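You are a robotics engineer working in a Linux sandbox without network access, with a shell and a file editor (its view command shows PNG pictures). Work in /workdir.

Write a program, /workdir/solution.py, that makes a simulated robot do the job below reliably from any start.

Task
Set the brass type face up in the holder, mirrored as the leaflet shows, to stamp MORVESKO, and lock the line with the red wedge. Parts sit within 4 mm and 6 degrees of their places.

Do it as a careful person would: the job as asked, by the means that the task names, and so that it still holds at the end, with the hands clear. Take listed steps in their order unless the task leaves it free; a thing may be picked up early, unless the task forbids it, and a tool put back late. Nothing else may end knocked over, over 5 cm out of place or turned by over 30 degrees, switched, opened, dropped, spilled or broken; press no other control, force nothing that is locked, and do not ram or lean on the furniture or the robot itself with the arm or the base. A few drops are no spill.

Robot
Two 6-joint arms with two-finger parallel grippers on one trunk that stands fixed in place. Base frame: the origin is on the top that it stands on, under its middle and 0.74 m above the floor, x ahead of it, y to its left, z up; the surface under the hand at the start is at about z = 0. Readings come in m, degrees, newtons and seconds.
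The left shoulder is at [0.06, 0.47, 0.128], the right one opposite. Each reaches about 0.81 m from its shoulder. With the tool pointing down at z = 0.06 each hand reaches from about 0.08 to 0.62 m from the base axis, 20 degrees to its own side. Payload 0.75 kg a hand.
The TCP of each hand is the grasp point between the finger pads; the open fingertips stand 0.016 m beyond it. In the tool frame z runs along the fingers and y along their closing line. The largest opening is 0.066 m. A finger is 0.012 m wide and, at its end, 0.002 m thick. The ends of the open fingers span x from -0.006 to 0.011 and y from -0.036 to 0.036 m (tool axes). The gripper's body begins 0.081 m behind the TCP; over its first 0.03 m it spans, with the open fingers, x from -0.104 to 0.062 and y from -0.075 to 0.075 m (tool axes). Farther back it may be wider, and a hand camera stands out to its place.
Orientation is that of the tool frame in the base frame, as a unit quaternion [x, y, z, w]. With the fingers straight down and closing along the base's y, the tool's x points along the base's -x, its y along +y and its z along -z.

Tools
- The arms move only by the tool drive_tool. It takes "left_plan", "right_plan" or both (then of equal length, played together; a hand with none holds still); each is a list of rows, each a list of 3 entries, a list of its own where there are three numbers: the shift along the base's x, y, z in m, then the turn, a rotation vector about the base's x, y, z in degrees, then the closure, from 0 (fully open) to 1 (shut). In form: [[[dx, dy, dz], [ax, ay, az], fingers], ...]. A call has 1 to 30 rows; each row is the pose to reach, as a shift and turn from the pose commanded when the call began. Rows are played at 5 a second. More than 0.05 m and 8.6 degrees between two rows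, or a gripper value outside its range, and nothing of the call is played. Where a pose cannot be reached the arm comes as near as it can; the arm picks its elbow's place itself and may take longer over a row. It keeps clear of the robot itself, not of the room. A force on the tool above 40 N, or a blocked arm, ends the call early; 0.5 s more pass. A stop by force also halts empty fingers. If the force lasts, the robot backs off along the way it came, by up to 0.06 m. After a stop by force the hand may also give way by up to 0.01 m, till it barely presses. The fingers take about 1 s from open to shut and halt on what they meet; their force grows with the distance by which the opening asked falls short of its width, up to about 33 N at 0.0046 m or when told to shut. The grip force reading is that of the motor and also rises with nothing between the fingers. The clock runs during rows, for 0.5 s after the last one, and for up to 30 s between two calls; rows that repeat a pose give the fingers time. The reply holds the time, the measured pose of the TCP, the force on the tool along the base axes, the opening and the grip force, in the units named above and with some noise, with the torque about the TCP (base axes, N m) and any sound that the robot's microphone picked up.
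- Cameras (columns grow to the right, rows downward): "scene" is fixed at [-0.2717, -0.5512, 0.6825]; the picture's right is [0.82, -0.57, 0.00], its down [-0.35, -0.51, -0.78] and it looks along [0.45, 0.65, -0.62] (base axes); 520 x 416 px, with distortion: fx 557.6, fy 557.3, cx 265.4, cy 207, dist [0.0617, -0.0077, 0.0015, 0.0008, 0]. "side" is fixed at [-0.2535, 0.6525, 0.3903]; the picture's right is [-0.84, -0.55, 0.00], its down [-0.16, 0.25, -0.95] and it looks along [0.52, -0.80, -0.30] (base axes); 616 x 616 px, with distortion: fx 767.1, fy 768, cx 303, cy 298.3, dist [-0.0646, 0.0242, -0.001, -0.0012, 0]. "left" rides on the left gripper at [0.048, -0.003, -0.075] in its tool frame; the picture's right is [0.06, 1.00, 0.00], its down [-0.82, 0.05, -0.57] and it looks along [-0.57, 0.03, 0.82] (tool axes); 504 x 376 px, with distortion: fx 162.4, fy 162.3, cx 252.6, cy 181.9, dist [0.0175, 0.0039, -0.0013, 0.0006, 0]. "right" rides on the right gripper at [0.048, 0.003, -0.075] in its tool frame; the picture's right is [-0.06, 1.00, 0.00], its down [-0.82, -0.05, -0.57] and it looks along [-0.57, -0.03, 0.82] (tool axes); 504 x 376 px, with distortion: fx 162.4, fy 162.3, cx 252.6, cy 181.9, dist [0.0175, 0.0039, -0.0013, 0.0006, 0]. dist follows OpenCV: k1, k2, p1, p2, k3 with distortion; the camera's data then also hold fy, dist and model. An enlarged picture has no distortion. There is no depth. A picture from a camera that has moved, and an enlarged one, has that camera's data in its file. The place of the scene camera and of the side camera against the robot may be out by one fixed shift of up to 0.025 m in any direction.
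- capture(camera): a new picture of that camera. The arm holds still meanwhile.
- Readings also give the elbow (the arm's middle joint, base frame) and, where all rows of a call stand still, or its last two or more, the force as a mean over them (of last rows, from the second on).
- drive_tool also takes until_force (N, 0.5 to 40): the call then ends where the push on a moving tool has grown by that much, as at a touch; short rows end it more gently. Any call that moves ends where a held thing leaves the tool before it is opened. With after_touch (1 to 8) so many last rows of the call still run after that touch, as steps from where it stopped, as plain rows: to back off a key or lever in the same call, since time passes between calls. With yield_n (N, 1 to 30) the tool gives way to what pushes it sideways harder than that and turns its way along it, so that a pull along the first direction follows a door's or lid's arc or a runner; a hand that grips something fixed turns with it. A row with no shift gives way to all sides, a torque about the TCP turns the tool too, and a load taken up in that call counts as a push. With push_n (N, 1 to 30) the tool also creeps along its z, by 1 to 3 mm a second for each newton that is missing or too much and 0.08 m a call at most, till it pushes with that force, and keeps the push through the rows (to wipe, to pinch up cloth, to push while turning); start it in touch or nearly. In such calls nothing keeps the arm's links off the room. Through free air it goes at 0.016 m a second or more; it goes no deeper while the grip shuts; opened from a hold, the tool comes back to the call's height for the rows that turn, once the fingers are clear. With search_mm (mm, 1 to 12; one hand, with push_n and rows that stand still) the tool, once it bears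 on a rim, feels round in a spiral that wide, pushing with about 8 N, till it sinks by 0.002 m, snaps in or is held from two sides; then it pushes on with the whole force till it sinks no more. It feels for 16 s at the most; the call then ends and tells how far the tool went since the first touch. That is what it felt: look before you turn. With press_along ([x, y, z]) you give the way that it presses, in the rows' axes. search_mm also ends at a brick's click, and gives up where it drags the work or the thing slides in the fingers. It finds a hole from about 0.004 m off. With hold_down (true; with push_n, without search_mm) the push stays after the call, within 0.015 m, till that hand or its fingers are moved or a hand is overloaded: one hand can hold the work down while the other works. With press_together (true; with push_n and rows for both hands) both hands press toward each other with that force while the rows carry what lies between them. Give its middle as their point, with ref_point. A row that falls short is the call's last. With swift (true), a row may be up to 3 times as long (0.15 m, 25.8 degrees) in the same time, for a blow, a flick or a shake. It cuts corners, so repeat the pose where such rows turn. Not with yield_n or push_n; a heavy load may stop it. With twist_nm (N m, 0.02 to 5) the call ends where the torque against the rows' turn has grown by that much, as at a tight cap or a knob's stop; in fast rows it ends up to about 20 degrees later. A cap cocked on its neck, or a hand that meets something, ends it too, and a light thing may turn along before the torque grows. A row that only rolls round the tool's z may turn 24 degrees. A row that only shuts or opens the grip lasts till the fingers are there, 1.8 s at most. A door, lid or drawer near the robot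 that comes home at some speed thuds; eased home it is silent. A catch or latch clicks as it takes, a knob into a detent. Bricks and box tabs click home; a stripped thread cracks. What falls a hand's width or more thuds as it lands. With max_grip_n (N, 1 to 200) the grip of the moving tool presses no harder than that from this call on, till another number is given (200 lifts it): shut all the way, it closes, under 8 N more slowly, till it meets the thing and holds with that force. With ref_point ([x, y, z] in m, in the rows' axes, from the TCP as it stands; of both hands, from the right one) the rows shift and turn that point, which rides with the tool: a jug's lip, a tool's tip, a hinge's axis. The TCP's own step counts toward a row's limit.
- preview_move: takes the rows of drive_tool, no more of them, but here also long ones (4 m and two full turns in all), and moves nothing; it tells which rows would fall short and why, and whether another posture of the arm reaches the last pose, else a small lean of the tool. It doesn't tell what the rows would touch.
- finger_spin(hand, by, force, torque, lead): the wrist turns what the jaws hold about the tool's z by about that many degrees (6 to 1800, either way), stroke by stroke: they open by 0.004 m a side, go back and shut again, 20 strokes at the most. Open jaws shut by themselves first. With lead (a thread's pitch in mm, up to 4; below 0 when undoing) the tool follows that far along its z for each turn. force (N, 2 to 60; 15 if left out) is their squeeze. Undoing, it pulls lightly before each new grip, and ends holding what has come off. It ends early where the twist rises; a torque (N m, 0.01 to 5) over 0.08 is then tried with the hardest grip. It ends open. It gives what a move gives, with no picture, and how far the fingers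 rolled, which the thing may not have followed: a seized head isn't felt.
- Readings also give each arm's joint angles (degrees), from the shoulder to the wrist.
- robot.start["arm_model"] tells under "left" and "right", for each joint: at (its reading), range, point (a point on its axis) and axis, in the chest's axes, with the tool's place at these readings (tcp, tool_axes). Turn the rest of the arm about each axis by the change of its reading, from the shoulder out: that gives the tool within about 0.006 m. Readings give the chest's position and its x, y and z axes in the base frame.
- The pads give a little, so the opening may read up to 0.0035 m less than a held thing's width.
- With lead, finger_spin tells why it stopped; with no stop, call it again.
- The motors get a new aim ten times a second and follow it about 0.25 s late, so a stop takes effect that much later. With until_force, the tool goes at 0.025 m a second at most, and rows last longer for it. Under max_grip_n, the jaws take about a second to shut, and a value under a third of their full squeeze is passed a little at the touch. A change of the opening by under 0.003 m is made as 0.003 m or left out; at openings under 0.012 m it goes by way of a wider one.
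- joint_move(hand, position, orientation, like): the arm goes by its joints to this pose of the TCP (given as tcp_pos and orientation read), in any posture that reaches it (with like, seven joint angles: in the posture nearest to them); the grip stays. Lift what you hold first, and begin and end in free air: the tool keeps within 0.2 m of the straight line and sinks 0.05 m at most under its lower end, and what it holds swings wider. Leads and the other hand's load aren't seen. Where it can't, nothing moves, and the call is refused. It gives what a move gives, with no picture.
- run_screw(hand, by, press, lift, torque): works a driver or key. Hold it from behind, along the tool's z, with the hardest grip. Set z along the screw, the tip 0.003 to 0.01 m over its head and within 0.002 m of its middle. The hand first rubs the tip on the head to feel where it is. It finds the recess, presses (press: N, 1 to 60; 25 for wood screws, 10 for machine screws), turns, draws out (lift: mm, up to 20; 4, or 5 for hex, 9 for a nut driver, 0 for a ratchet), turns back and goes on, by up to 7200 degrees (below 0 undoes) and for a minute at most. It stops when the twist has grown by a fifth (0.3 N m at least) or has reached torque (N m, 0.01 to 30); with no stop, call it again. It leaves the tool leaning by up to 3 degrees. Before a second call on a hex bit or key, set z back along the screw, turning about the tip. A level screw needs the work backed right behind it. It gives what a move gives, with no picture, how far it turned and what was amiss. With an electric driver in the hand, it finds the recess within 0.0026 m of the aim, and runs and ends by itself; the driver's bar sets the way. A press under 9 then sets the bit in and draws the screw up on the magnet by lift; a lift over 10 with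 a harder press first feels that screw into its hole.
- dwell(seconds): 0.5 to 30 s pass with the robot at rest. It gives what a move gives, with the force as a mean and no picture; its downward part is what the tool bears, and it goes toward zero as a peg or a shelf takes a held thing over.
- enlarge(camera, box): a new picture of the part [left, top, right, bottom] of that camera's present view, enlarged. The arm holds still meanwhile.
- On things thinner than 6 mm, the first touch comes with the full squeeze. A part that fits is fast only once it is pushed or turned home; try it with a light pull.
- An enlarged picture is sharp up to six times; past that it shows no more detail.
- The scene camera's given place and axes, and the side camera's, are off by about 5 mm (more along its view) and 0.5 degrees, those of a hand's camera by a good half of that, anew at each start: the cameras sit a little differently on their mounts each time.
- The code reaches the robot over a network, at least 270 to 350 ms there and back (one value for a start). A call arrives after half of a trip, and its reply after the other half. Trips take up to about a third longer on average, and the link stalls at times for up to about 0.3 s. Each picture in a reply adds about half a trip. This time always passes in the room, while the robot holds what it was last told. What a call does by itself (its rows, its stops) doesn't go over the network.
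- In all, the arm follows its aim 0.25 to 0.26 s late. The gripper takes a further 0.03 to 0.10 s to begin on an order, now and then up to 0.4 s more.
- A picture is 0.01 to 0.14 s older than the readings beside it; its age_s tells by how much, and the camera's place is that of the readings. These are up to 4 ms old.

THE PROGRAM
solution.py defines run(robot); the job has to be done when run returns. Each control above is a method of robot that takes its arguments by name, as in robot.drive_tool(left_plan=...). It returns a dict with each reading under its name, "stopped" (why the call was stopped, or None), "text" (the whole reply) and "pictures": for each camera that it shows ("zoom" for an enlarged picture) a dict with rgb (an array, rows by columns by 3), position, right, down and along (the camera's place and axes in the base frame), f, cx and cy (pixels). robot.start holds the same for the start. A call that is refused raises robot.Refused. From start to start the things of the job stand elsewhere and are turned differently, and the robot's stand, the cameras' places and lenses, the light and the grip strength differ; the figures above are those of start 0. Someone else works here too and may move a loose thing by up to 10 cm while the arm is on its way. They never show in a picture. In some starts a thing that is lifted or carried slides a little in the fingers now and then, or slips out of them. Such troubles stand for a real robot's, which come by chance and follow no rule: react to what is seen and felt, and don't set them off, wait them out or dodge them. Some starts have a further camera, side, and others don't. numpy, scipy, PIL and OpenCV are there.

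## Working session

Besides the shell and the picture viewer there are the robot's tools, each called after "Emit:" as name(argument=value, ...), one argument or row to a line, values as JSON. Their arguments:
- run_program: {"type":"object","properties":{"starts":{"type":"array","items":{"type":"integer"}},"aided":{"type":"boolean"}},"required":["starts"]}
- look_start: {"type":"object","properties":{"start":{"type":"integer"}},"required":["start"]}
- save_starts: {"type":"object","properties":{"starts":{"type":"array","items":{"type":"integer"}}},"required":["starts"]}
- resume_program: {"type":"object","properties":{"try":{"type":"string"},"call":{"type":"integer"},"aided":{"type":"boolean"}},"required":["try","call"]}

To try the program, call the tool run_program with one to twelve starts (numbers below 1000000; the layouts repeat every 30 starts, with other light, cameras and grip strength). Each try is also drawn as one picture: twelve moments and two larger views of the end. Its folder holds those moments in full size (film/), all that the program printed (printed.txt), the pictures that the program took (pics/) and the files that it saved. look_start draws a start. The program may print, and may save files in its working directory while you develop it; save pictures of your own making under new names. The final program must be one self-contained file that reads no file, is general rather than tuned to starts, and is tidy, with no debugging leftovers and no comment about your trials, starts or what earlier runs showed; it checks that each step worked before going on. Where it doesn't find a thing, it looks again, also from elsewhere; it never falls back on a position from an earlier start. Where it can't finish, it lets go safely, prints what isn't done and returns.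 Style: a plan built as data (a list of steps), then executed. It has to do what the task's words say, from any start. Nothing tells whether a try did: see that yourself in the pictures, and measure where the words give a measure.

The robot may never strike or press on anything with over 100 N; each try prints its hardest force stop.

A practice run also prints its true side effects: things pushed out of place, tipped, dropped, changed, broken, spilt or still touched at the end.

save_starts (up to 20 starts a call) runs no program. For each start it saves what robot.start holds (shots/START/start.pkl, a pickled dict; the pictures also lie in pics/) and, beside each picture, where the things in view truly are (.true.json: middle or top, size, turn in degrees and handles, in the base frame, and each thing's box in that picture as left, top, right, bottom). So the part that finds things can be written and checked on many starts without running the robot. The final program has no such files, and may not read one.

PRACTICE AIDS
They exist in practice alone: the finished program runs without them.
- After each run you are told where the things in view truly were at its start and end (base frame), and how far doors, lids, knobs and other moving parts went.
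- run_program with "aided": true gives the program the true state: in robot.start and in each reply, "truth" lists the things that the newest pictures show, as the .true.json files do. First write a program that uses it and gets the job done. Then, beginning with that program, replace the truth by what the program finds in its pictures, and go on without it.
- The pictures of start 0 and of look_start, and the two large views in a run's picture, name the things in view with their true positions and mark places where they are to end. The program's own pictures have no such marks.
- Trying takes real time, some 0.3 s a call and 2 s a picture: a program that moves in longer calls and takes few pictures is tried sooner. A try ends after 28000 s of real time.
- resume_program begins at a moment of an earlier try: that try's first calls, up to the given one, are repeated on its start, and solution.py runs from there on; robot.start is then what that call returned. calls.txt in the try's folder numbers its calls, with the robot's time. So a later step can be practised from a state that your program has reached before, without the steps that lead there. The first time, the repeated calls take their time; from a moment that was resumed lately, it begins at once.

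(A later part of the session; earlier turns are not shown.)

```bash
cd /workdir && cat src/40_seeing.py
```

```text
# ---------------------------------------------------------------------------- types and wedge

ON_A_PLANE = np.array([5 * MM, 5 * MM, 1e-5, 1e-4, 1e-4, 0.2])
ANY_WAY = np.array([5 * MM, 5 * MM, 5 * MM, 0.3, 0.3, 0.3])
GLYPH_CELL, GLYPH_CELLS = 0.6 * MM, 43
TO_GLYPH = shift(z=TYPE_HEIGHT / 2 + RELIEF)
COMPASS = np.array([(np.cos(angle), np.sin(angle)) for angle in np.arange(24) * 15 * DEG])
FACES = [spin(), spin(x=np.pi), spin(x=np.pi / 2), spin(x=-np.pi / 2), spin(y=np.pi / 2), spin(y=-np.pi / 2)]


def rectangle(x, y, z=0.0):
    return np.array([(x, y, z), (-x, y, z), (-x, -y, z), (x, -y, z)])


def glyph_loops(letter):
    return [np.pad(np.reshape(loop, (-1, 2)) * 0.1 * MM, ((0, 0), (0, 1))) for loop in GLYPHS[letter]]


def size_of(kind):
    return WEDGE_SIZE if kind == WEDGE else np.array([TYPE_WIDTHS[kind] * MM, TYPE_DEPTH, TYPE_HEIGHT])


def hull_of(kind, width=None):
    """Corners of a piece around the middle of its body."""
    x, y, z = size_of(kind) / 2
    if kind == WEDGE:
        levels = ((x - MM, y - MM, z), (x, y, z - MM), (x, y, 8 * MM - z), (8.2 * MM, 8.05 * MM, -z))
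        return np.vstack([rectangle(*level) for level in levels])
    x = x if width is None else width / 2
    relief = rectangle(x - 2.2 * MM, 6.3 * MM) if kind == UNREAD else glyph_loops(kind)[0]
    return np.vstack([rectangle(x, y, z), rectangle(x, y, -z), carry(TO_GLYPH, relief)])


def resting(kind, frame, floor):
    """The frame raised or lowered till the piece touches a floor."""
    return shift(z=floor - carry(frame, hull_of(kind))[:, 2].min()) @ frame


@dataclass(eq=False)
class Piece:
    """A type or the wedge: x runs along the line, y toward the letter's top, z toward its face."""
    kind: str
    frame: np.ndarray
    sure: bool = True
    sense_known: bool = False

    @property
    def place(self):
        return self.frame[:3, 3]

    @property
    def upright(self):
        return self.frame[2, 2] > np.cos(8 * DEG)

    @property
    def box(self):
        if not self.sure:
            return shift(*self.place), np.full(3, 13 * MM)
        half = size_of(self.kind) / 2
        return box(self.frame, -half, half + (0, 0, 0 if self.kind == WEDGE else RELIEF))


def patches(view, kind, gap):
    """Pixels of each connected patch of a piece's colour; gaps of so many pixels are bridged."""
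    mask = (((view.red if kind == WEDGE else view.brass) > 0.5) & (view.visible > 0)).astype(np.uint8)
    if gap > 3:
        mask = cv2.morphologyEx(mask, cv2.MORPH_OPEN, np.ones((3, 3), np.uint8))
    joined = cv2.morphologyEx(mask, cv2.MORPH_CLOSE, np.ones((gap | 1, gap | 1), np.uint8))
    labels = cv2.connectedComponents(joined)[1] * mask
    return [np.argwhere(labels == label)[:, ::-1] for label in 1 + np.flatnonzero(np.bincount(labels.ravel())[1:] >= 12)]


def spot_pieces(view):
    """Rough places of what looks like a type or the wedge in a wide picture."""
    found = []
    for kind in (UNREAD, WEDGE):
        for patch in patches(view, kind, 3):
            outline = view.at_height(cv2.convexHull(patch.astype(np.int32))[:, 0], MAT_Z + 10 * MM)
            moments = cv2.moments((outline[:, :2] / MM).astype(np.float32))
            if moments["m00"] > 90 and norm(np.ptp(outline, axis=0)) < 0.1:
                frame = shift(moments["m10"] / moments["m00"] * MM, moments["m01"] / moments["m00"] * MM, outline[0, 2])
                if view.facing(frame) > np.cos(55 * DEG):
                    found.append(Piece(kind, frame, sure=False))
    return found


def flattened(view, image, frame, xs, ys):
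    """The image as it lies on a frame's xy plane."""
    grid = np.stack([*np.meshgrid(xs, ys), np.zeros((len(ys), len(xs)))], -1)
    return sample(image, view.project(carry(frame, grid)))


@lru_cache
def glyph_templates(angles):
    """Normalised pictures of each face at each angle, and the masks of those faces."""
    keys, pictures, masks, fine = list(product(GLYPHS, angles)), [], [], 4
    for letter, angle in keys:
        layers = []
        for loops in (glyph_loops(letter), [rectangle(*(size_of(letter)[:2] / 2 - 0.6 * MM))]):
            canvas = np.zeros((GLYPH_CELLS * fine,) * 2, np.float32)
            cells = [carry(spin(z=angle * DEG), loop)[:, :2] / GLYPH_CELL + GLYPH_CELLS / 2 for loop in loops]
            cv2.fillPoly(canvas, [np.round(loop * fine - 0.5).astype(np.int32) for loop in cells], 1)
            layers.append(cv2.resize(canvas, (GLYPH_CELLS,) * 2, interpolation=cv2.INTER_AREA).ravel())
        glyph, face = layers[0], (layers[1] > 0.5).astype(np.float32)
        pictures.append(unit((glyph - glyph[face > 0].mean()) * face))
        masks.append(face)
    return keys, np.array(pictures).T, np.array(masks).T


def read_glyph(view, face, span, angles=tuple(range(0, 360, 6))):
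    """Best match of a letter on the plane of a face frame within span: score, letter and the piece's frame."""
    reach = int(span / GLYPH_CELL)
    steps = np.arange(-reach - GLYPH_CELLS // 2, reach + GLYPH_CELLS // 2 + 1) * GLYPH_CELL
    image = cv2.GaussianBlur(view.light, (0, 0), 0.35 * GLYPH_CELL * view.scale(face[:3, 3]))
    patch = flattened(view, image, face, steps, steps)
    windows = np.lib.stride_tricks.sliding_window_view(patch - patch.mean(), (GLYPH_CELLS,) * 2)
    windows = windows.reshape(-1, GLYPH_CELLS ** 2)
    keys, pictures, masks = glyph_templates(angles)
    scatter = windows ** 2 @ masks - (windows @ masks) ** 2 / masks.sum(0)
    scores = windows @ pictures / np.sqrt(np.maximum(scatter, 0) + 0.1 * masks.sum(0))
    window, best = np.unravel_index(scores.argmax(), scores.shape)
    y, x = (np.array(divmod(window, 2 * reach + 1)) - reach) * GLYPH_CELL
    letter, angle = keys[best]
    return scores[window, best], letter, face @ shift(x, y) @ spin(z=angle * DEG) @ inv(TO_GLYPH)


def fit_glyph(view, letter, frame, spread):
    """Refine a type's frame by the edges of its letter and its face; returns the share of them that fit as well."""
    rim = rectangle(*size_of(letter)[:2] / 2 - 0.5 * MM, -RELIEF)[::-1]
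    outline, reaches = along_edges([*glyph_loops(letter), rim], 0.8 * MM), np.array([1.2, 0.8, 0.7, 0.7, 0.7]) * MM
    fits = [fit_edges(frame @ TO_GLYPH @ spin(z=angle * DEG), outline, [(view, view.light, 0.15)], spread, reaches)
            for angle in ((0, 10, -10, 20, -20, 30, -30, 40, -40) if letter == "O" else (0,))]
    face, share = max(fits, key=lambda fit: round(fit[1], 1))
    return face @ inv(TO_GLYPH), share


def fit_wedge(view, frame):
    """Refine the frame of a standing wedge by the edges of its top; None where it isn't there."""
    half = WEDGE_SIZE / 2 - 0.5 * MM
    top, share = fit_edges(frame @ shift(z=half[2]), along_edges([rectangle(*half[:2])], MM),
                           [(view, view.bright_red, 0.15)], ON_A_PLANE, np.array([3, 2, 1.5, 1, 1]) * MM)
    return top @ shift(z=-half[2]) if share > 0.45 else None


def read_upright(view, middles):
    """The standing type whose middle is near one of these places, or None."""
    matches = [read_glyph(view, shift(*middle) @ TO_GLYPH, 10 * MM) for middle in middles]
    score, letter, frame = max(matches, key=lambda match: match[0])
    frame, share = fit_glyph(view, letter, frame, ON_A_PLANE)
    level = fit_glyph(view, letter, frame, ANY_WAY)[0][2, 2] > np.cos(13 * DEG)
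    return Piece(letter, frame) if score > 0.75 and share > 0.7 and level else None


def bears_label(view, frame):
    """Whether a standing type in this frame has print on the side below its letter's foot; None if unseen."""
    xs, ys = np.arange(-4.5, 4.6, 0.25) * MM, np.arange(0, 8.6, 0.25) * MM
    side = frame @ shift(y=-TYPE_DEPTH / 2) @ spin(x=np.pi / 2)
    shown = view.facing(side) > 0.21 and flattened(view, view.visible, side, xs, ys).all()
    if not shown or np.median(flattened(view, view.brass, side, xs, ys)) < 0.6:
        return None
    patch = cv2.GaussianBlur(flattened(view, view.light, side, xs, ys), (0, 0), 0.8)
    ink = cv2.morphologyEx(patch, cv2.MORPH_BLACKHAT, np.ones((9, 9), np.uint8)) / np.median(patch)
    return np.percentile(ink, 92) > 0.065


class Silhouette:
    """How far a piece's patch of colour reaches in each direction of a picture; a sunk piece's foot is hidden."""

    def __init__(self, view, kind, place, sunk):
        self.view, self.scale = view, view.scale(place)
        middle = view.project(place)
        near = [patch for patch in patches(view, kind, int(2.5 * MM * self.scale))
                if len(patch) > (6 * MM * self.scale) ** 2 and norm(patch - middle, axis=1).min() < 12 * MM * self.scale]
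        self.found = bool(near)
        if near:
            patch = min(near, key=lambda patch: norm(patch.mean(0) - middle))
            self.extent = (patch @ COMPASS.T).max(0) + 0.5
            self.middle = 2 * (self.extent @ COMPASS) / len(COMPASS)
            self.cut = ~view.shows(patch[(patch @ COMPASS.T).argmax(0)] + 3 * COMPASS)
            self.cut |= sunk & (COMPASS @ unit(view.project(place - (0, 0, MM)) - middle) > 0.1)

    def misses(self, points, trust=1.0):
        """By how many millimetres the points' hull exceeds the patch; a plain offset counts by trust."""
        excess = ((self.view.project(points) @ COMPASS.T).max(-2) - self.extent) / self.scale / MM
        offset = excess[..., ~self.cut] @ np.linalg.pinv(COMPASS[~self.cut], 0.2).T @ COMPASS.T
        excess = excess - (1 - trust) * offset
        return np.where(self.cut, np.minimum(excess, 0), excess)


def fit_silhouettes(silhouettes, kind, frame, spread, width=None):
    """Refine a piece's frame, and an unread type's width; returns the misfit in millimetres as well."""
    def misfit(x):
        corners = hull_of(kind, None if width is None else np.clip(width + x[6] * 3 * MM, 13 * MM, 19.2 * MM))
        points = carry(nudged(frame, x[:6] * spread), corners)
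        return np.concatenate([each.misses(points, 0.4 if each.view.measured else 0.12) for each in silhouettes] + [0.2 * x])

    fit = least_squares(misfit, np.zeros(7), loss="soft_l1", f_scale=0.3, diff_step=1e-3, max_nfev=15)
    return np.minimum(np.abs(fit.fun[:-7]), 1.5).mean(), nudged(frame, fit.x[:6] * spread)


def rough_frames(silhouettes, kind, width, count):
    """Distinct frames in which a piece would show about these silhouettes."""
    rays = [unit(each.view.frame[:3, :3] @ each.view.rays(each.middle)) for each in silhouettes]
    across = [np.eye(3) - np.outer(ray, ray) for ray in rays]
    middle = np.linalg.solve(sum(across), sum(a @ each.view.frame[:3, 3] for a, each in zip(across, silhouettes)))
    turns = Rotation.from_euler("ZYZ", list(product(range(0, 360, 15), range(0, 181, 15), range(0, 180, 15))), True)
    corners = hull_of(kind, width) @ np.swapaxes(turns.as_matrix(), 1, 2) + middle
    costs = sum(np.minimum(np.abs(each.misses(corners, 0)), 2).mean(1) for each in silhouettes)
    frames = []
    for rotation in turns[np.argsort(costs)].as_matrix():
        if all((np.sum(rotation * other[:3, :3], 0) ** (2, 2, 1)).min() < 0.85 for other in frames):
            frames.append(pose(rotation, middle))
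        if len(frames) == count:
            return frames


def laid_flat(kind, frame, floors):
    """The frame resting squarely on one of these floors, if it nearly does; else None."""
    axis = frame[:3, np.argmax(np.abs(frame[2, :3]))]
    axis = axis * np.sign(axis[2])
    level = nudged(frame, np.append(np.zeros(3), np.cross(axis, (0, 0, 1))))
    flat = min((resting(kind, level, floor) for floor in floors), key=lambda flat: abs(flat[2, 3] - frame[2, 3]))
    return flat if axis[2] > np.cos(8 * DEG) and abs(flat[2, 3] - frame[2, 3]) < 4 * MM else None


def make_out(silhouettes, kind):
    """A piece in any position, from enlarged pictures taken from several sides; or None."""
    views = [each.view for each in silhouettes]
    fits = [fit_silhouettes(silhouettes, kind, frame, ANY_WAY, width)
            for width in ([None] if kind == WEDGE else [14.5 * MM, 18 * MM])
            for frame in rough_frames(silhouettes, kind, width, 12 if kind == WEDGE else 7)]
    fits.sort(key=lambda fit: fit[0])
    misfit, frame = fits[0]
    if kind != WEDGE:
        faces = [frame @ face @ shift(z=abs(face[:3, 2]) @ size_of(kind) / 2 + RELIEF / 2) for face in FACES]
        quarters = tuple(angle + nudge for angle in range(0, 360, 90) for nudge in (-5, 0, 5))
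        matches = [read_glyph(view, face, 4 * MM, quarters) for face in faces for view in views if view.facing(face) > 0.3]
        score, letter, lettered = max(matches, key=lambda match: match[0])
        unseen = [fit for fit in fits if all(view.facing(fit[1] @ TO_GLYPH) < 0.4 for view in views)]
        if score > 0.62:
            kind, (misfit, frame) = letter, fit_silhouettes(silhouettes, letter, lettered, ANY_WAY)
        elif unseen:
            misfit, frame = unseen[0]
    flat = laid_flat(kind, frame, (0, MAT_Z, HOLDER_TOP - SLOT_DEPTH, HOLDER_TOP))
    if flat is not None and kind != UNREAD:
        frame = fit_silhouettes(silhouettes, kind, flat, ON_A_PLANE)[1]
    return Piece(kind, frame) if misfit < 0.6 else None


def refind(view, piece, sunk=False):
    """The frame of a known piece that has at most shifted a little on its floor; or None."""
    if piece.kind in GLYPHS and piece.upright:
        score, letter, frame = read_glyph(view, piece.frame @ TO_GLYPH, 7 * MM, tuple(range(-24, 25, 4)))
        frame, share = fit_glyph(view, letter, frame, ON_A_PLANE)
        return frame if letter == piece.kind and score > 0.68 and share > 0.55 else None
    if piece.kind == WEDGE and sunk:
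        return fit_wedge(view, piece.frame)
    silhouette = Silhouette(view, piece.kind, piece.place, sunk)
    if not silhouette.found:
        return None
    width = size_of(UNREAD)[0] if piece.kind == UNREAD else None
    misfit, frame = fit_silhouettes([silhouette], piece.kind, piece.frame, ON_A_PLANE, width)
    return frame if misfit < 0.7 else None


# ---------------------------------------------------------------------------- mat, holder and leaflet

MAP_CELL = 2 * MM
MAP_X, MAP_Y = np.arange(0.03, 0.62, MAP_CELL), np.arange(-0.55, 0.55, MAP_CELL)


def top_view(views, feature, z):
    """A map of a feature at a height, merged from wide pictures; rows run along y."""
    grid = np.stack([*np.meshgrid(MAP_X, MAP_Y), np.full((len(MAP_Y), len(MAP_X)), z)], -1)
    total, weights = 0, 1e-6
    for view in views:
        pixels, sight = view.project(grid), unit(grid - view.frame[:3, 3])
        weight = view.shows(pixels) * (sight @ view.frame[:3, 2] > 0.4) * (sight[..., 2] < -0.45) * sight[..., 2] ** 6
        total, weights = total + weight * sample(feature(view).astype(np.float32), pixels), weights + weight
    return total / weights


def find_mat(views):
    """Least and greatest x and y of the mat, or None."""
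    mat = top_view(views, lambda view: mat_mask(view.rgb), MAT_Z) > 0.5
    xs, ys = MAP_X[mat.sum(0) * MAP_CELL > 0.15], MAP_Y[mat.sum(1) * MAP_CELL > 0.06]
    return np.array([[xs[0], ys[0]], [xs[-1], ys[-1]]]) if len(xs) > 50 and len(ys) > 100 else None


def fit_holder(views, frame, reaches=(2.5, 1.5, 1, 1, 1)):
    """Refine the holder's frame by the outline of its top; None where it isn't there."""
    outline = along_edges([rectangle(*HOLDER_HALF)], MM)
    spread = np.array([5 * MM, 0.15 * MM, 1e-5, 1e-4, 1e-4, 0.3 * DEG])
    frame, share = fit_edges(frame, outline, [(view, view.pale, 0.15) for view in views], spread, np.array(reaches) * MM)
    return frame if share > 0.45 else None


def find_holder(views, mat):
    """The holder's frame, or None."""
    grey = top_view(views, lambda view: view.grey, HOLDER_TOP).astype(np.float32)
    grey *= np.outer((MAP_Y > mat[0, 1]) & (MAP_Y < mat[1, 1]), (MAP_X > mat[0, 0]) & (MAP_X < mat[1, 0]))
    best, frame = 0.45, None
    for angle in np.arange(-20, 21, 2) * DEG:
        inner, outer = np.zeros((2, 111, 111), np.float32)
        for canvas, half in ((inner, HOLDER_HALF), (outer, HOLDER_HALF + 8 * MM)):
            corners = carry(spin(z=angle), rectangle(*half))[:, :2] / MAP_CELL + 55
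            cv2.fillConvexPoly(canvas, np.round(corners).astype(np.int32), 1)
        scores = cv2.filter2D(grey, -1, inner / inner.sum() - (outer - inner) / (outer - inner).sum())
        row, column = np.unravel_index(scores.argmax(), scores.shape)
        if scores[row, column] > best:
            best, frame = scores[row, column], shift(MAP_X[column], MAP_Y[row], HOLDER_TOP) @ spin(z=angle)
    for reaches in ((5, 4, 3), (3, 2), (2, 1.5), (1.5, 1.2)):
        if frame is not None:
            frame = fit_holder([view for view in views if view.facing(frame) > 0.7], frame, reaches)
    return frame


def find_leaflet(views, mat):
    """A box that holds the leaning leaflet; where that isn't seen, a wall behind the whole mat."""
    def paper(view):
        return (view.grey > 0.6) & (view.light > 1.15 * np.median(view.light[mat_mask(view.rgb) | (view.grey < 0.3)]))

    white = ndimage.binary_opening(top_view(views, paper, 0) * (MAP_X > mat[1, 0]) > 0.5, np.ones((3, 2)))
    ys, xs = MAP_Y[white.any(1)], MAP_X[white.argmax(1)][white.any(1)]
    lines = list(product(mat[1, 0] + np.arange(0, 0.15, 2 * MM), np.tan(np.arange(-15, 15.1, 0.5) * DEG)))
    on_line = [np.abs(xs - x - slope * ys) < 3 * MM for x, slope in lines]
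    best = int(np.argmax(np.sum(on_line, 1)))
    (x, slope), ys = lines[best], ys[on_line[best]]
    if len(ys) * MAP_CELL < 0.1:
        x, slope, ys = mat[1, 0] + 15 * MM, 0, mat[:, 1]
    middle, half_width = (ys.min() + ys.max()) / 2, max(np.ptp(ys) / 2, 0.42 - np.ptp(ys) / 2) + 10 * MM
    foot = shift(x + slope * middle - 2 * MM, middle) @ spin(z=-np.arctan(slope)) @ spin(y=26 * DEG)
    return box(foot, (0, -half_width, -0.03), (0.3, half_width, 0.31))
```

```bash
cd /workdir && cat src/50_room.py src/60_plans.py
```

```text
# ---------------------------------------------------------------------------- room to move

TRUNK_RADIUS = 75 * MM
TRAVEL_HEIGHTS = (0.085, 0.125, 0.17)


def ring(x0, x1, y0, y1, z, spacing):
    """Points around a rectangle."""
    xs, ys = (np.linspace(a, b, int(np.ceil((b - a) / spacing)) + 1) for a, b in ((x0, x1), (y0, y1)))
    return [(x, y, z) for x, y in product(xs, ys) if x in (xs[0], xs[-1]) or y in (ys[0], ys[-1])]


def finger_points(opening):
    """Points on each of the two fingers, in the fingertip frame."""
    gap, finger = opening / MM / 2, []
    for up in (0, 3, 6, 9, 12, 16, 20, 25, 32, 40, 50, 62, 76):
        spread = min(up, 55)
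        finger += ring(-5 - 0.34 * spread, 5 + 0.17 * spread, gap, gap + 2.5 + 0.52 * spread, -up, 3 + up / 6)
    return [np.array(finger) * (MM, side * MM, MM) for side in (1, -1)]


@lru_cache
def gripper_points(opening):
    """Points on the gripper in the fingertip frame, and the distance that each is to keep from things."""
    body = [point for up in (97, 125, 160) for point in ring(-38, 38, -75, 75, -up, 14)]
    body += [point for up in (97, 125, 160) for point in ring(-107, -38, -32, 32, -up, 14)]
    body += [point for up in (84, 105, 130) for point in ring(30, 62, -22, 22, -up, 14)]
    body += [point for up in (190, 220, 250) for point in ring(-40, 40, -45, 45, -up, 30)]
    points = np.vstack([*finger_points(opening), np.array(body) * MM])
    return points, 1.2 * MM - 0.06 * points[:, 2]


def clearance(boxes, tips, opening, load=()):
    """Least spare distance of the gripper and its load, at these poses, from the trunk and the boxes."""
    points, margins = gripper_points(round(opening, 3))
    points, margins = np.vstack([points, *load]), np.append(margins, [5 * MM] * len(load))
    tips = np.reshape(tips, (-1, 4, 4))
    world = points @ np.swapaxes(tips[:, :3, :3], 1, 2) + tips[:, None, :3, 3]
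    least = (norm(world[..., :2], axis=-1) - TRUNK_RADIUS - margins).min()
    return min(least, *((box_distance(*each, world) - margins).min() for each in boxes))


def raised(tips, height):
    """The poses lifted to a height, where they are below it."""
    tips = np.array(tips)
    tips[..., 2, 3] = np.maximum(tips[..., 2, 3], height)
    return tips


def strain(hand, tips):
    """How near these poses and the way up from them come to the arm's limits: 0 to 1, or infinite beyond."""
    slack = np.minimum(hand.slack(tips), hand.slack(raised(tips, TRAVEL_HEIGHTS[0])))
    return np.where(slack > 0.3 * DEG, np.maximum(1 - slack / (6 * DEG), 0), np.inf)


class Bench:
    """What is known of the things on the table."""

    def __init__(self, shoulders):
        self.mat = self.holder = self.leaflet = None
        self.loose, self.line, self.dismissed = [], [], []
        self.furniture = [box(shift(), (-1, -1, -0.1), (1, 1, 0))]
        for x, y, _ in shoulders:
            self.furniture += [box(shift(x, y), (-0.11, -0.09, 0), (0.11, 0.09, 0.025)),
                               box(shift(x, y), (-0.06, -0.06, 0), (0.06, 0.06, 0.2))]

    def _holder_part(self, low, high):
        return box(self.holder, np.array(low) * MM, np.array(high) * MM)

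    @property
    def handle(self):
        return self._holder_part((20, -12, -24), (128, 12, 1))

    @property
    def cleats(self):
        sides = [self._holder_part((x - 5, y - 16, -24), (x + 5, y + 16, -17)) for x in (-26, 26) for y in (-80, 80)]
        return sides + [self._holder_part((-21, y - 5, -24), (21, y + 5, -17)) for y in (-91, 91)]

    def things(self, without=None):
        """Boxes around everything that stands on the mat or near it."""
        if self.holder is None:
            return []
        holder = box(self.holder, (*-HOLDER_HALF, MAT_Z - HOLDER_TOP), (*HOLDER_HALF, 0))
        pieces = [piece.box for piece in self.loose + self.line if piece is not without]
        return [self.leaflet, holder, self.handle, *self.cleats, *pieces]

    def obstacles(self, without=None):
        board = [] if self.mat is None else [box(shift(), (*self.mat[0], 0), (*self.mat[1], MAT_Z))]
        return self.furniture + board + self.things(without)

    def inside_mat(self, points):
        """How far points lie inside the mat's edge."""
        return np.minimum(points[..., :2] - self.mat[0], self.mat[1] - points[..., :2]).min(-1)

    def in_slot(self, point):
        x, y, _ = np.abs(carry(inv(self.holder), point))
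        return bool(x < 8 * MM and y < SLOT_HALF_LENGTH)

    def standing_places(self, view, place):
        """Where on the line of sight to a place the middle of a standing type could be."""
        floors = (0, MAT_Z, HOLDER_TOP - SLOT_DEPTH, HOLDER_TOP)
        table, mat, slot, rim = middles = [view.at_height(view.project(place), z + TYPE_HEIGHT / 2) for z in floors]
        on_rim = np.all(np.abs(carry(inv(self.holder), rim))[:2] < HOLDER_HALF)
        possible = self.inside_mat(table) < -5 * MM, self.inside_mat(mat) > -4 * MM, self.in_slot(slot), on_rim
        return [middle for middle, may_be in zip(middles, possible) if may_be] or [table]

    def seat(self, index):
        """The frame in which a piece of the sequence belongs; the wedge takes the middle of what is left."""
        sizes = np.array([size_of(kind) for kind in SEQUENCE[:index + 1]])
        start = sizes[:-1, 0].sum() - SLOT_HALF_LENGTH
        end = SLOT_HALF_LENGTH if SEQUENCE[index] == WEDGE else start + sizes[-1, 0]
        return self.holder @ shift(0, (start + end) / 2, sizes[-1, 2] / 2 - SLOT_DEPTH) @ spin(z=-np.pi / 2)

    def room_at(self, points, without=None):
        """Distance of points from the nearest thing or the mat's edge."""
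        return np.min([self.inside_mat(points) + 8 * MM] + [box_distance(*each, points) for each in self.things(without)], 0)

    def free_spots(self, without=None):
        """Places on the mat with room to set a piece down."""
        xs, ys = (np.arange(low + 20 * MM, high, 25 * MM) for low, high in self.mat.T)
        spots = np.array(list(product(xs, ys, [MAT_Z])))
        return spots[self.room_at(spots + (0, 0, 5 * MM), without) > 24 * MM]

    def masked(self, view, without=None):
        """The picture without the known things that have a piece's colour."""
        pieces = [piece.box for piece in self.loose + self.line if piece.sure and piece is not without]
        return view.without([self.handle, *self.cleats, *pieces])

    def refind(self, view, piece):
        sunk = self.in_slot(piece.place)
        return refind(view if sunk and piece.upright else self.masked(view, piece), piece, sunk)

    def notice(self, view):
        """Take note of what looks like a piece and isn't known yet."""
        for piece in spot_pieces(self.masked(view)):
            on_leaflet = box_distance(*self.leaflet, piece.place) < 0
            in_reach = 0.03 < piece.place[0] < 0.55 and abs(piece.place[1]) < 0.5 and norm(piece.place) > TRUNK_RADIUS
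            known = [other.place for other in self.loose + self.line] + self.dismissed
            if in_reach and not on_leaflet and all(norm((piece.place - place)[:2]) > 20 * MM for place in known):
                self.loose.append(piece)

    def replace(self, old, new):
        """Put what was made out, or nothing, in the place of a rough sighting."""
        self.loose.remove(old)
        if new is None:
            self.dismissed.append(old.place)
        elif all(norm(new.place - piece.place) > 8 * MM for piece in self.line):
            self.loose = [piece for piece in self.loose if norm(new.place - piece.place) > 14 * MM] + [new]


# ---------------------------------------------------------------------------- choosing moves

FINGER_ROOM = 9 * MM
ENTRY_GAP = 4 * MM
LEAN_RANGE = (-42 * DEG, 51 * DEG)
YAWS = np.array([spin(z=angle * DEG) for angle in range(0, 360, 15)])


@dataclass
class Hold:
    """A hand and the pose of its fingertips in a piece's frame."""
    hand: Hand
    grip: np.ndarray
    cost: float = 0.0

    def width(self, kind):
        return np.abs(self.grip[:3, 1]) @ size_of(kind)


def grip_from(down, across, lean, rise, aside=0.0):
    """Fingertips that close along an axis of a piece, lean about it and end by rise above its middle."""
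    down = unit(down - across * (across @ down))
    square = pose(np.column_stack([np.cross(across, down), across, down]))
    return square @ shift(aside, 0, -rise - 5 * MM * abs(np.sin(lean))) @ spin(y=-lean)


def lean_of(tip):
    return np.arctan2(-tip[2, 0], -tip[2, 2])


def entry_of(bench, index):
    """Where a piece goes down into the slot: a type leaves a gap to its neighbour at first."""
    return bench.seat(index) @ shift(x=0 if SEQUENCE[index] == WEDGE else -ENTRY_GAP)


class Planner:
    """Finds the next move that brings a piece toward its seat."""

    def __init__(self, hands, bench):
        self.hands, self.bench = hands, bench
        self.failed = []

    def effort(self, hold, frames):
        """Cost of a hold on a piece in these frames; poses that have failed cost more."""
        tips = frames @ hold.grip
        near_failure = [(norm(tips[..., :3, 3] - tip[:3, 3], axis=-1) < 15 * MM)
                        & (np.sum(tips[..., :3, :3] * tip[:3, :3], (-1, -2)) > 2.95) for tip in self.failed]
        return hold.cost + strain(hold.hand, tips) + 1.5 * sum(near_failure)

    def has_room(self, hold, piece, frame, spare=0.0):
        """Whether the open fingers can come down to their hold on a piece in that frame."""
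        tip = frame @ hold.grip
        tips = [tip, shift(z=35 * MM) @ tip]
        return clearance(self.bench.obstacles(piece), tips, hold.width(piece.kind) + FINGER_ROOM) > spare

    def setting_holds(self, piece, index):
        """Holds with which a piece can be set in its seat, best first."""
        seat, entry, obstacles = self.bench.seat(index), entry_of(self.bench, index), self.bench.obstacles(piece)
        holds = []
        for hand, sign, lean, aside in product(self.hands, (1, -1), (0, 8, -8, 16, -16, 24, -24, 32, -32), (0, 3, -3)):
            grip = grip_from(np.array([0, 0, -1]), np.array([0, sign, 0]), lean * DEG, 3.5 * MM, aside * MM)
            cost = float(self.effort(Hold(hand, grip, abs(lean) / 12 + abs(aside) / 6), seat))
            if np.isfinite(cost) and clearance(obstacles, entry @ grip, TYPE_DEPTH) > 0:
                holds.append(Hold(hand, grip, cost))
        return sorted(holds, key=lambda hold: hold.cost)

    def carrying_holds(self, frame, rests):
        """Holds on a piece in this frame from which it can be set down in one of the rests, best first."""
        down, options = -frame[2, :3], []
        sides = [sign * axis for axis in np.eye(3)[:2] for sign in (1, -1) if abs(axis @ down) < 0.5]
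        for across, lean, rest in product(sides, (0, 12, -12, 24, -24, 33, -33, 40, -40, 45, 50), rests):
            for rise, weakness in ((-3 * MM, 0), (MM, 0.3), (5 * MM, 1.5)):
                grip = grip_from(down, across, lean * DEG, rise)
                final = lean_of(rest @ grip)
                if abs((rest @ grip)[2, 1]) < 0.15 and LEAN_RANGE[0] < final < LEAN_RANGE[1]:
                    tilt = np.arccos(min(np.abs(rest[2, :3]).max(), 1))
                    cost = max(abs(lean) * DEG, abs(final)) / (20 * DEG) + tilt / (10 * DEG) + weakness
                    options += [(Hold(hand, grip, cost), rest) for hand in self.hands]
        return sorted(options, key=lambda option: option[0].cost)

    def pick_among(self, holds, piece, frame, spare):
        """The cheapest of these holds that can be taken on a piece in that frame, or None."""
        costs = [float(self.effort(hold, frame)) for hold in holds]
        return next((holds[k] for k in np.argsort(costs)
                     if np.isfinite(costs[k]) and self.has_room(holds[k], piece, frame, spare)), None)

    def places(self, piece, rest):
        """Frames in which a piece may be set down on the mat."""
        spots = pose(np.tile(np.eye(3), (len(free := self.bench.free_spots(piece)), 1, 1)), free)
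        return (spots[:, None] @ YAWS @ resting(piece.kind, rest, 0)).reshape(-1, 4, 4)

    def put_down(self, hold, piece, rest, next_holds=()):
        """A frame on the mat for a held piece from which one of the next holds can be taken; or None."""
        goals = self.places(piece, rest)
        settled = goals @ inv(rest) @ min(FACES, key=lambda face: norm(face[2] - rest[2]))
        costs = self.effort(hold, goals) + 2 * norm(goals[:, :2, 3] - self.bench.holder[:2, 3], axis=1)
        costs += np.maximum(1 - self.bench.room_at(goals[:, :3, 3], piece) / (40 * MM), 0)
        if next_holds:
            costs += np.min([self.effort(each, settled) for each in next_holds], 0)
        for k in np.argsort(costs)[:25]:
            if np.isfinite(costs[k]) and self.has_room(hold, piece, goals[k]):
                if not next_holds or self.pick_among(next_holds, piece, settled[k], 0):
                    return goals[k]
        return None

    def transfer(self, piece, rests, next_holds, spare):
        """A hold and a frame on the mat that bring a piece into one of these rests; or None."""
        options = [(float(self.effort(hold, piece.frame)), hold, rest) for hold, rest in self.carrying_holds(piece.frame, rests)]
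        options = sorted((option for option in options if np.isfinite(option[0])), key=lambda option: option[0])
        takeable = (option for option in options if self.has_room(option[1], piece, piece.frame, spare))
        for _, hold, rest in islice(takeable, 40):
            goal = self.put_down(hold, piece, rest, next_holds(rest))
            if goal is not None:
                return hold, goal
        return None

    def next_move(self, piece, index):
        """A hold and a frame on the mat (no frame if the piece can go straight into its seat), or None.

        A piece that can't is handed over or stood up; one that can't be stood up is laid down anew.
        """
        setting = self.setting_holds(piece, index)
        setting = [hold for hold in setting if hold.cost < setting[0].cost + 1.6]
        standing = [spin()] + [spin(**{axis: angle * DEG}) for axis in "xy" for angle in (8, -8, 16, -16)]

        def standing_up(rest):
            return [hold for hold, _ in self.carrying_holds(rest, standing[:1])][:12]

        for spare in (0, -2 * MM):
            ready = piece.kind == SEQUENCE[index] and piece.upright
            hold = self.pick_among(setting, piece, piece.frame, spare) if ready else None
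            move = ((hold, None) if hold else None) \
                or self.transfer(piece, standing, lambda rest: setting[:12], spare) \
                or self.transfer(piece, FACES[2:], standing_up, spare) \
                or self.transfer(piece, standing, lambda rest: (), spare)
            if move:
                return move
        return None
```

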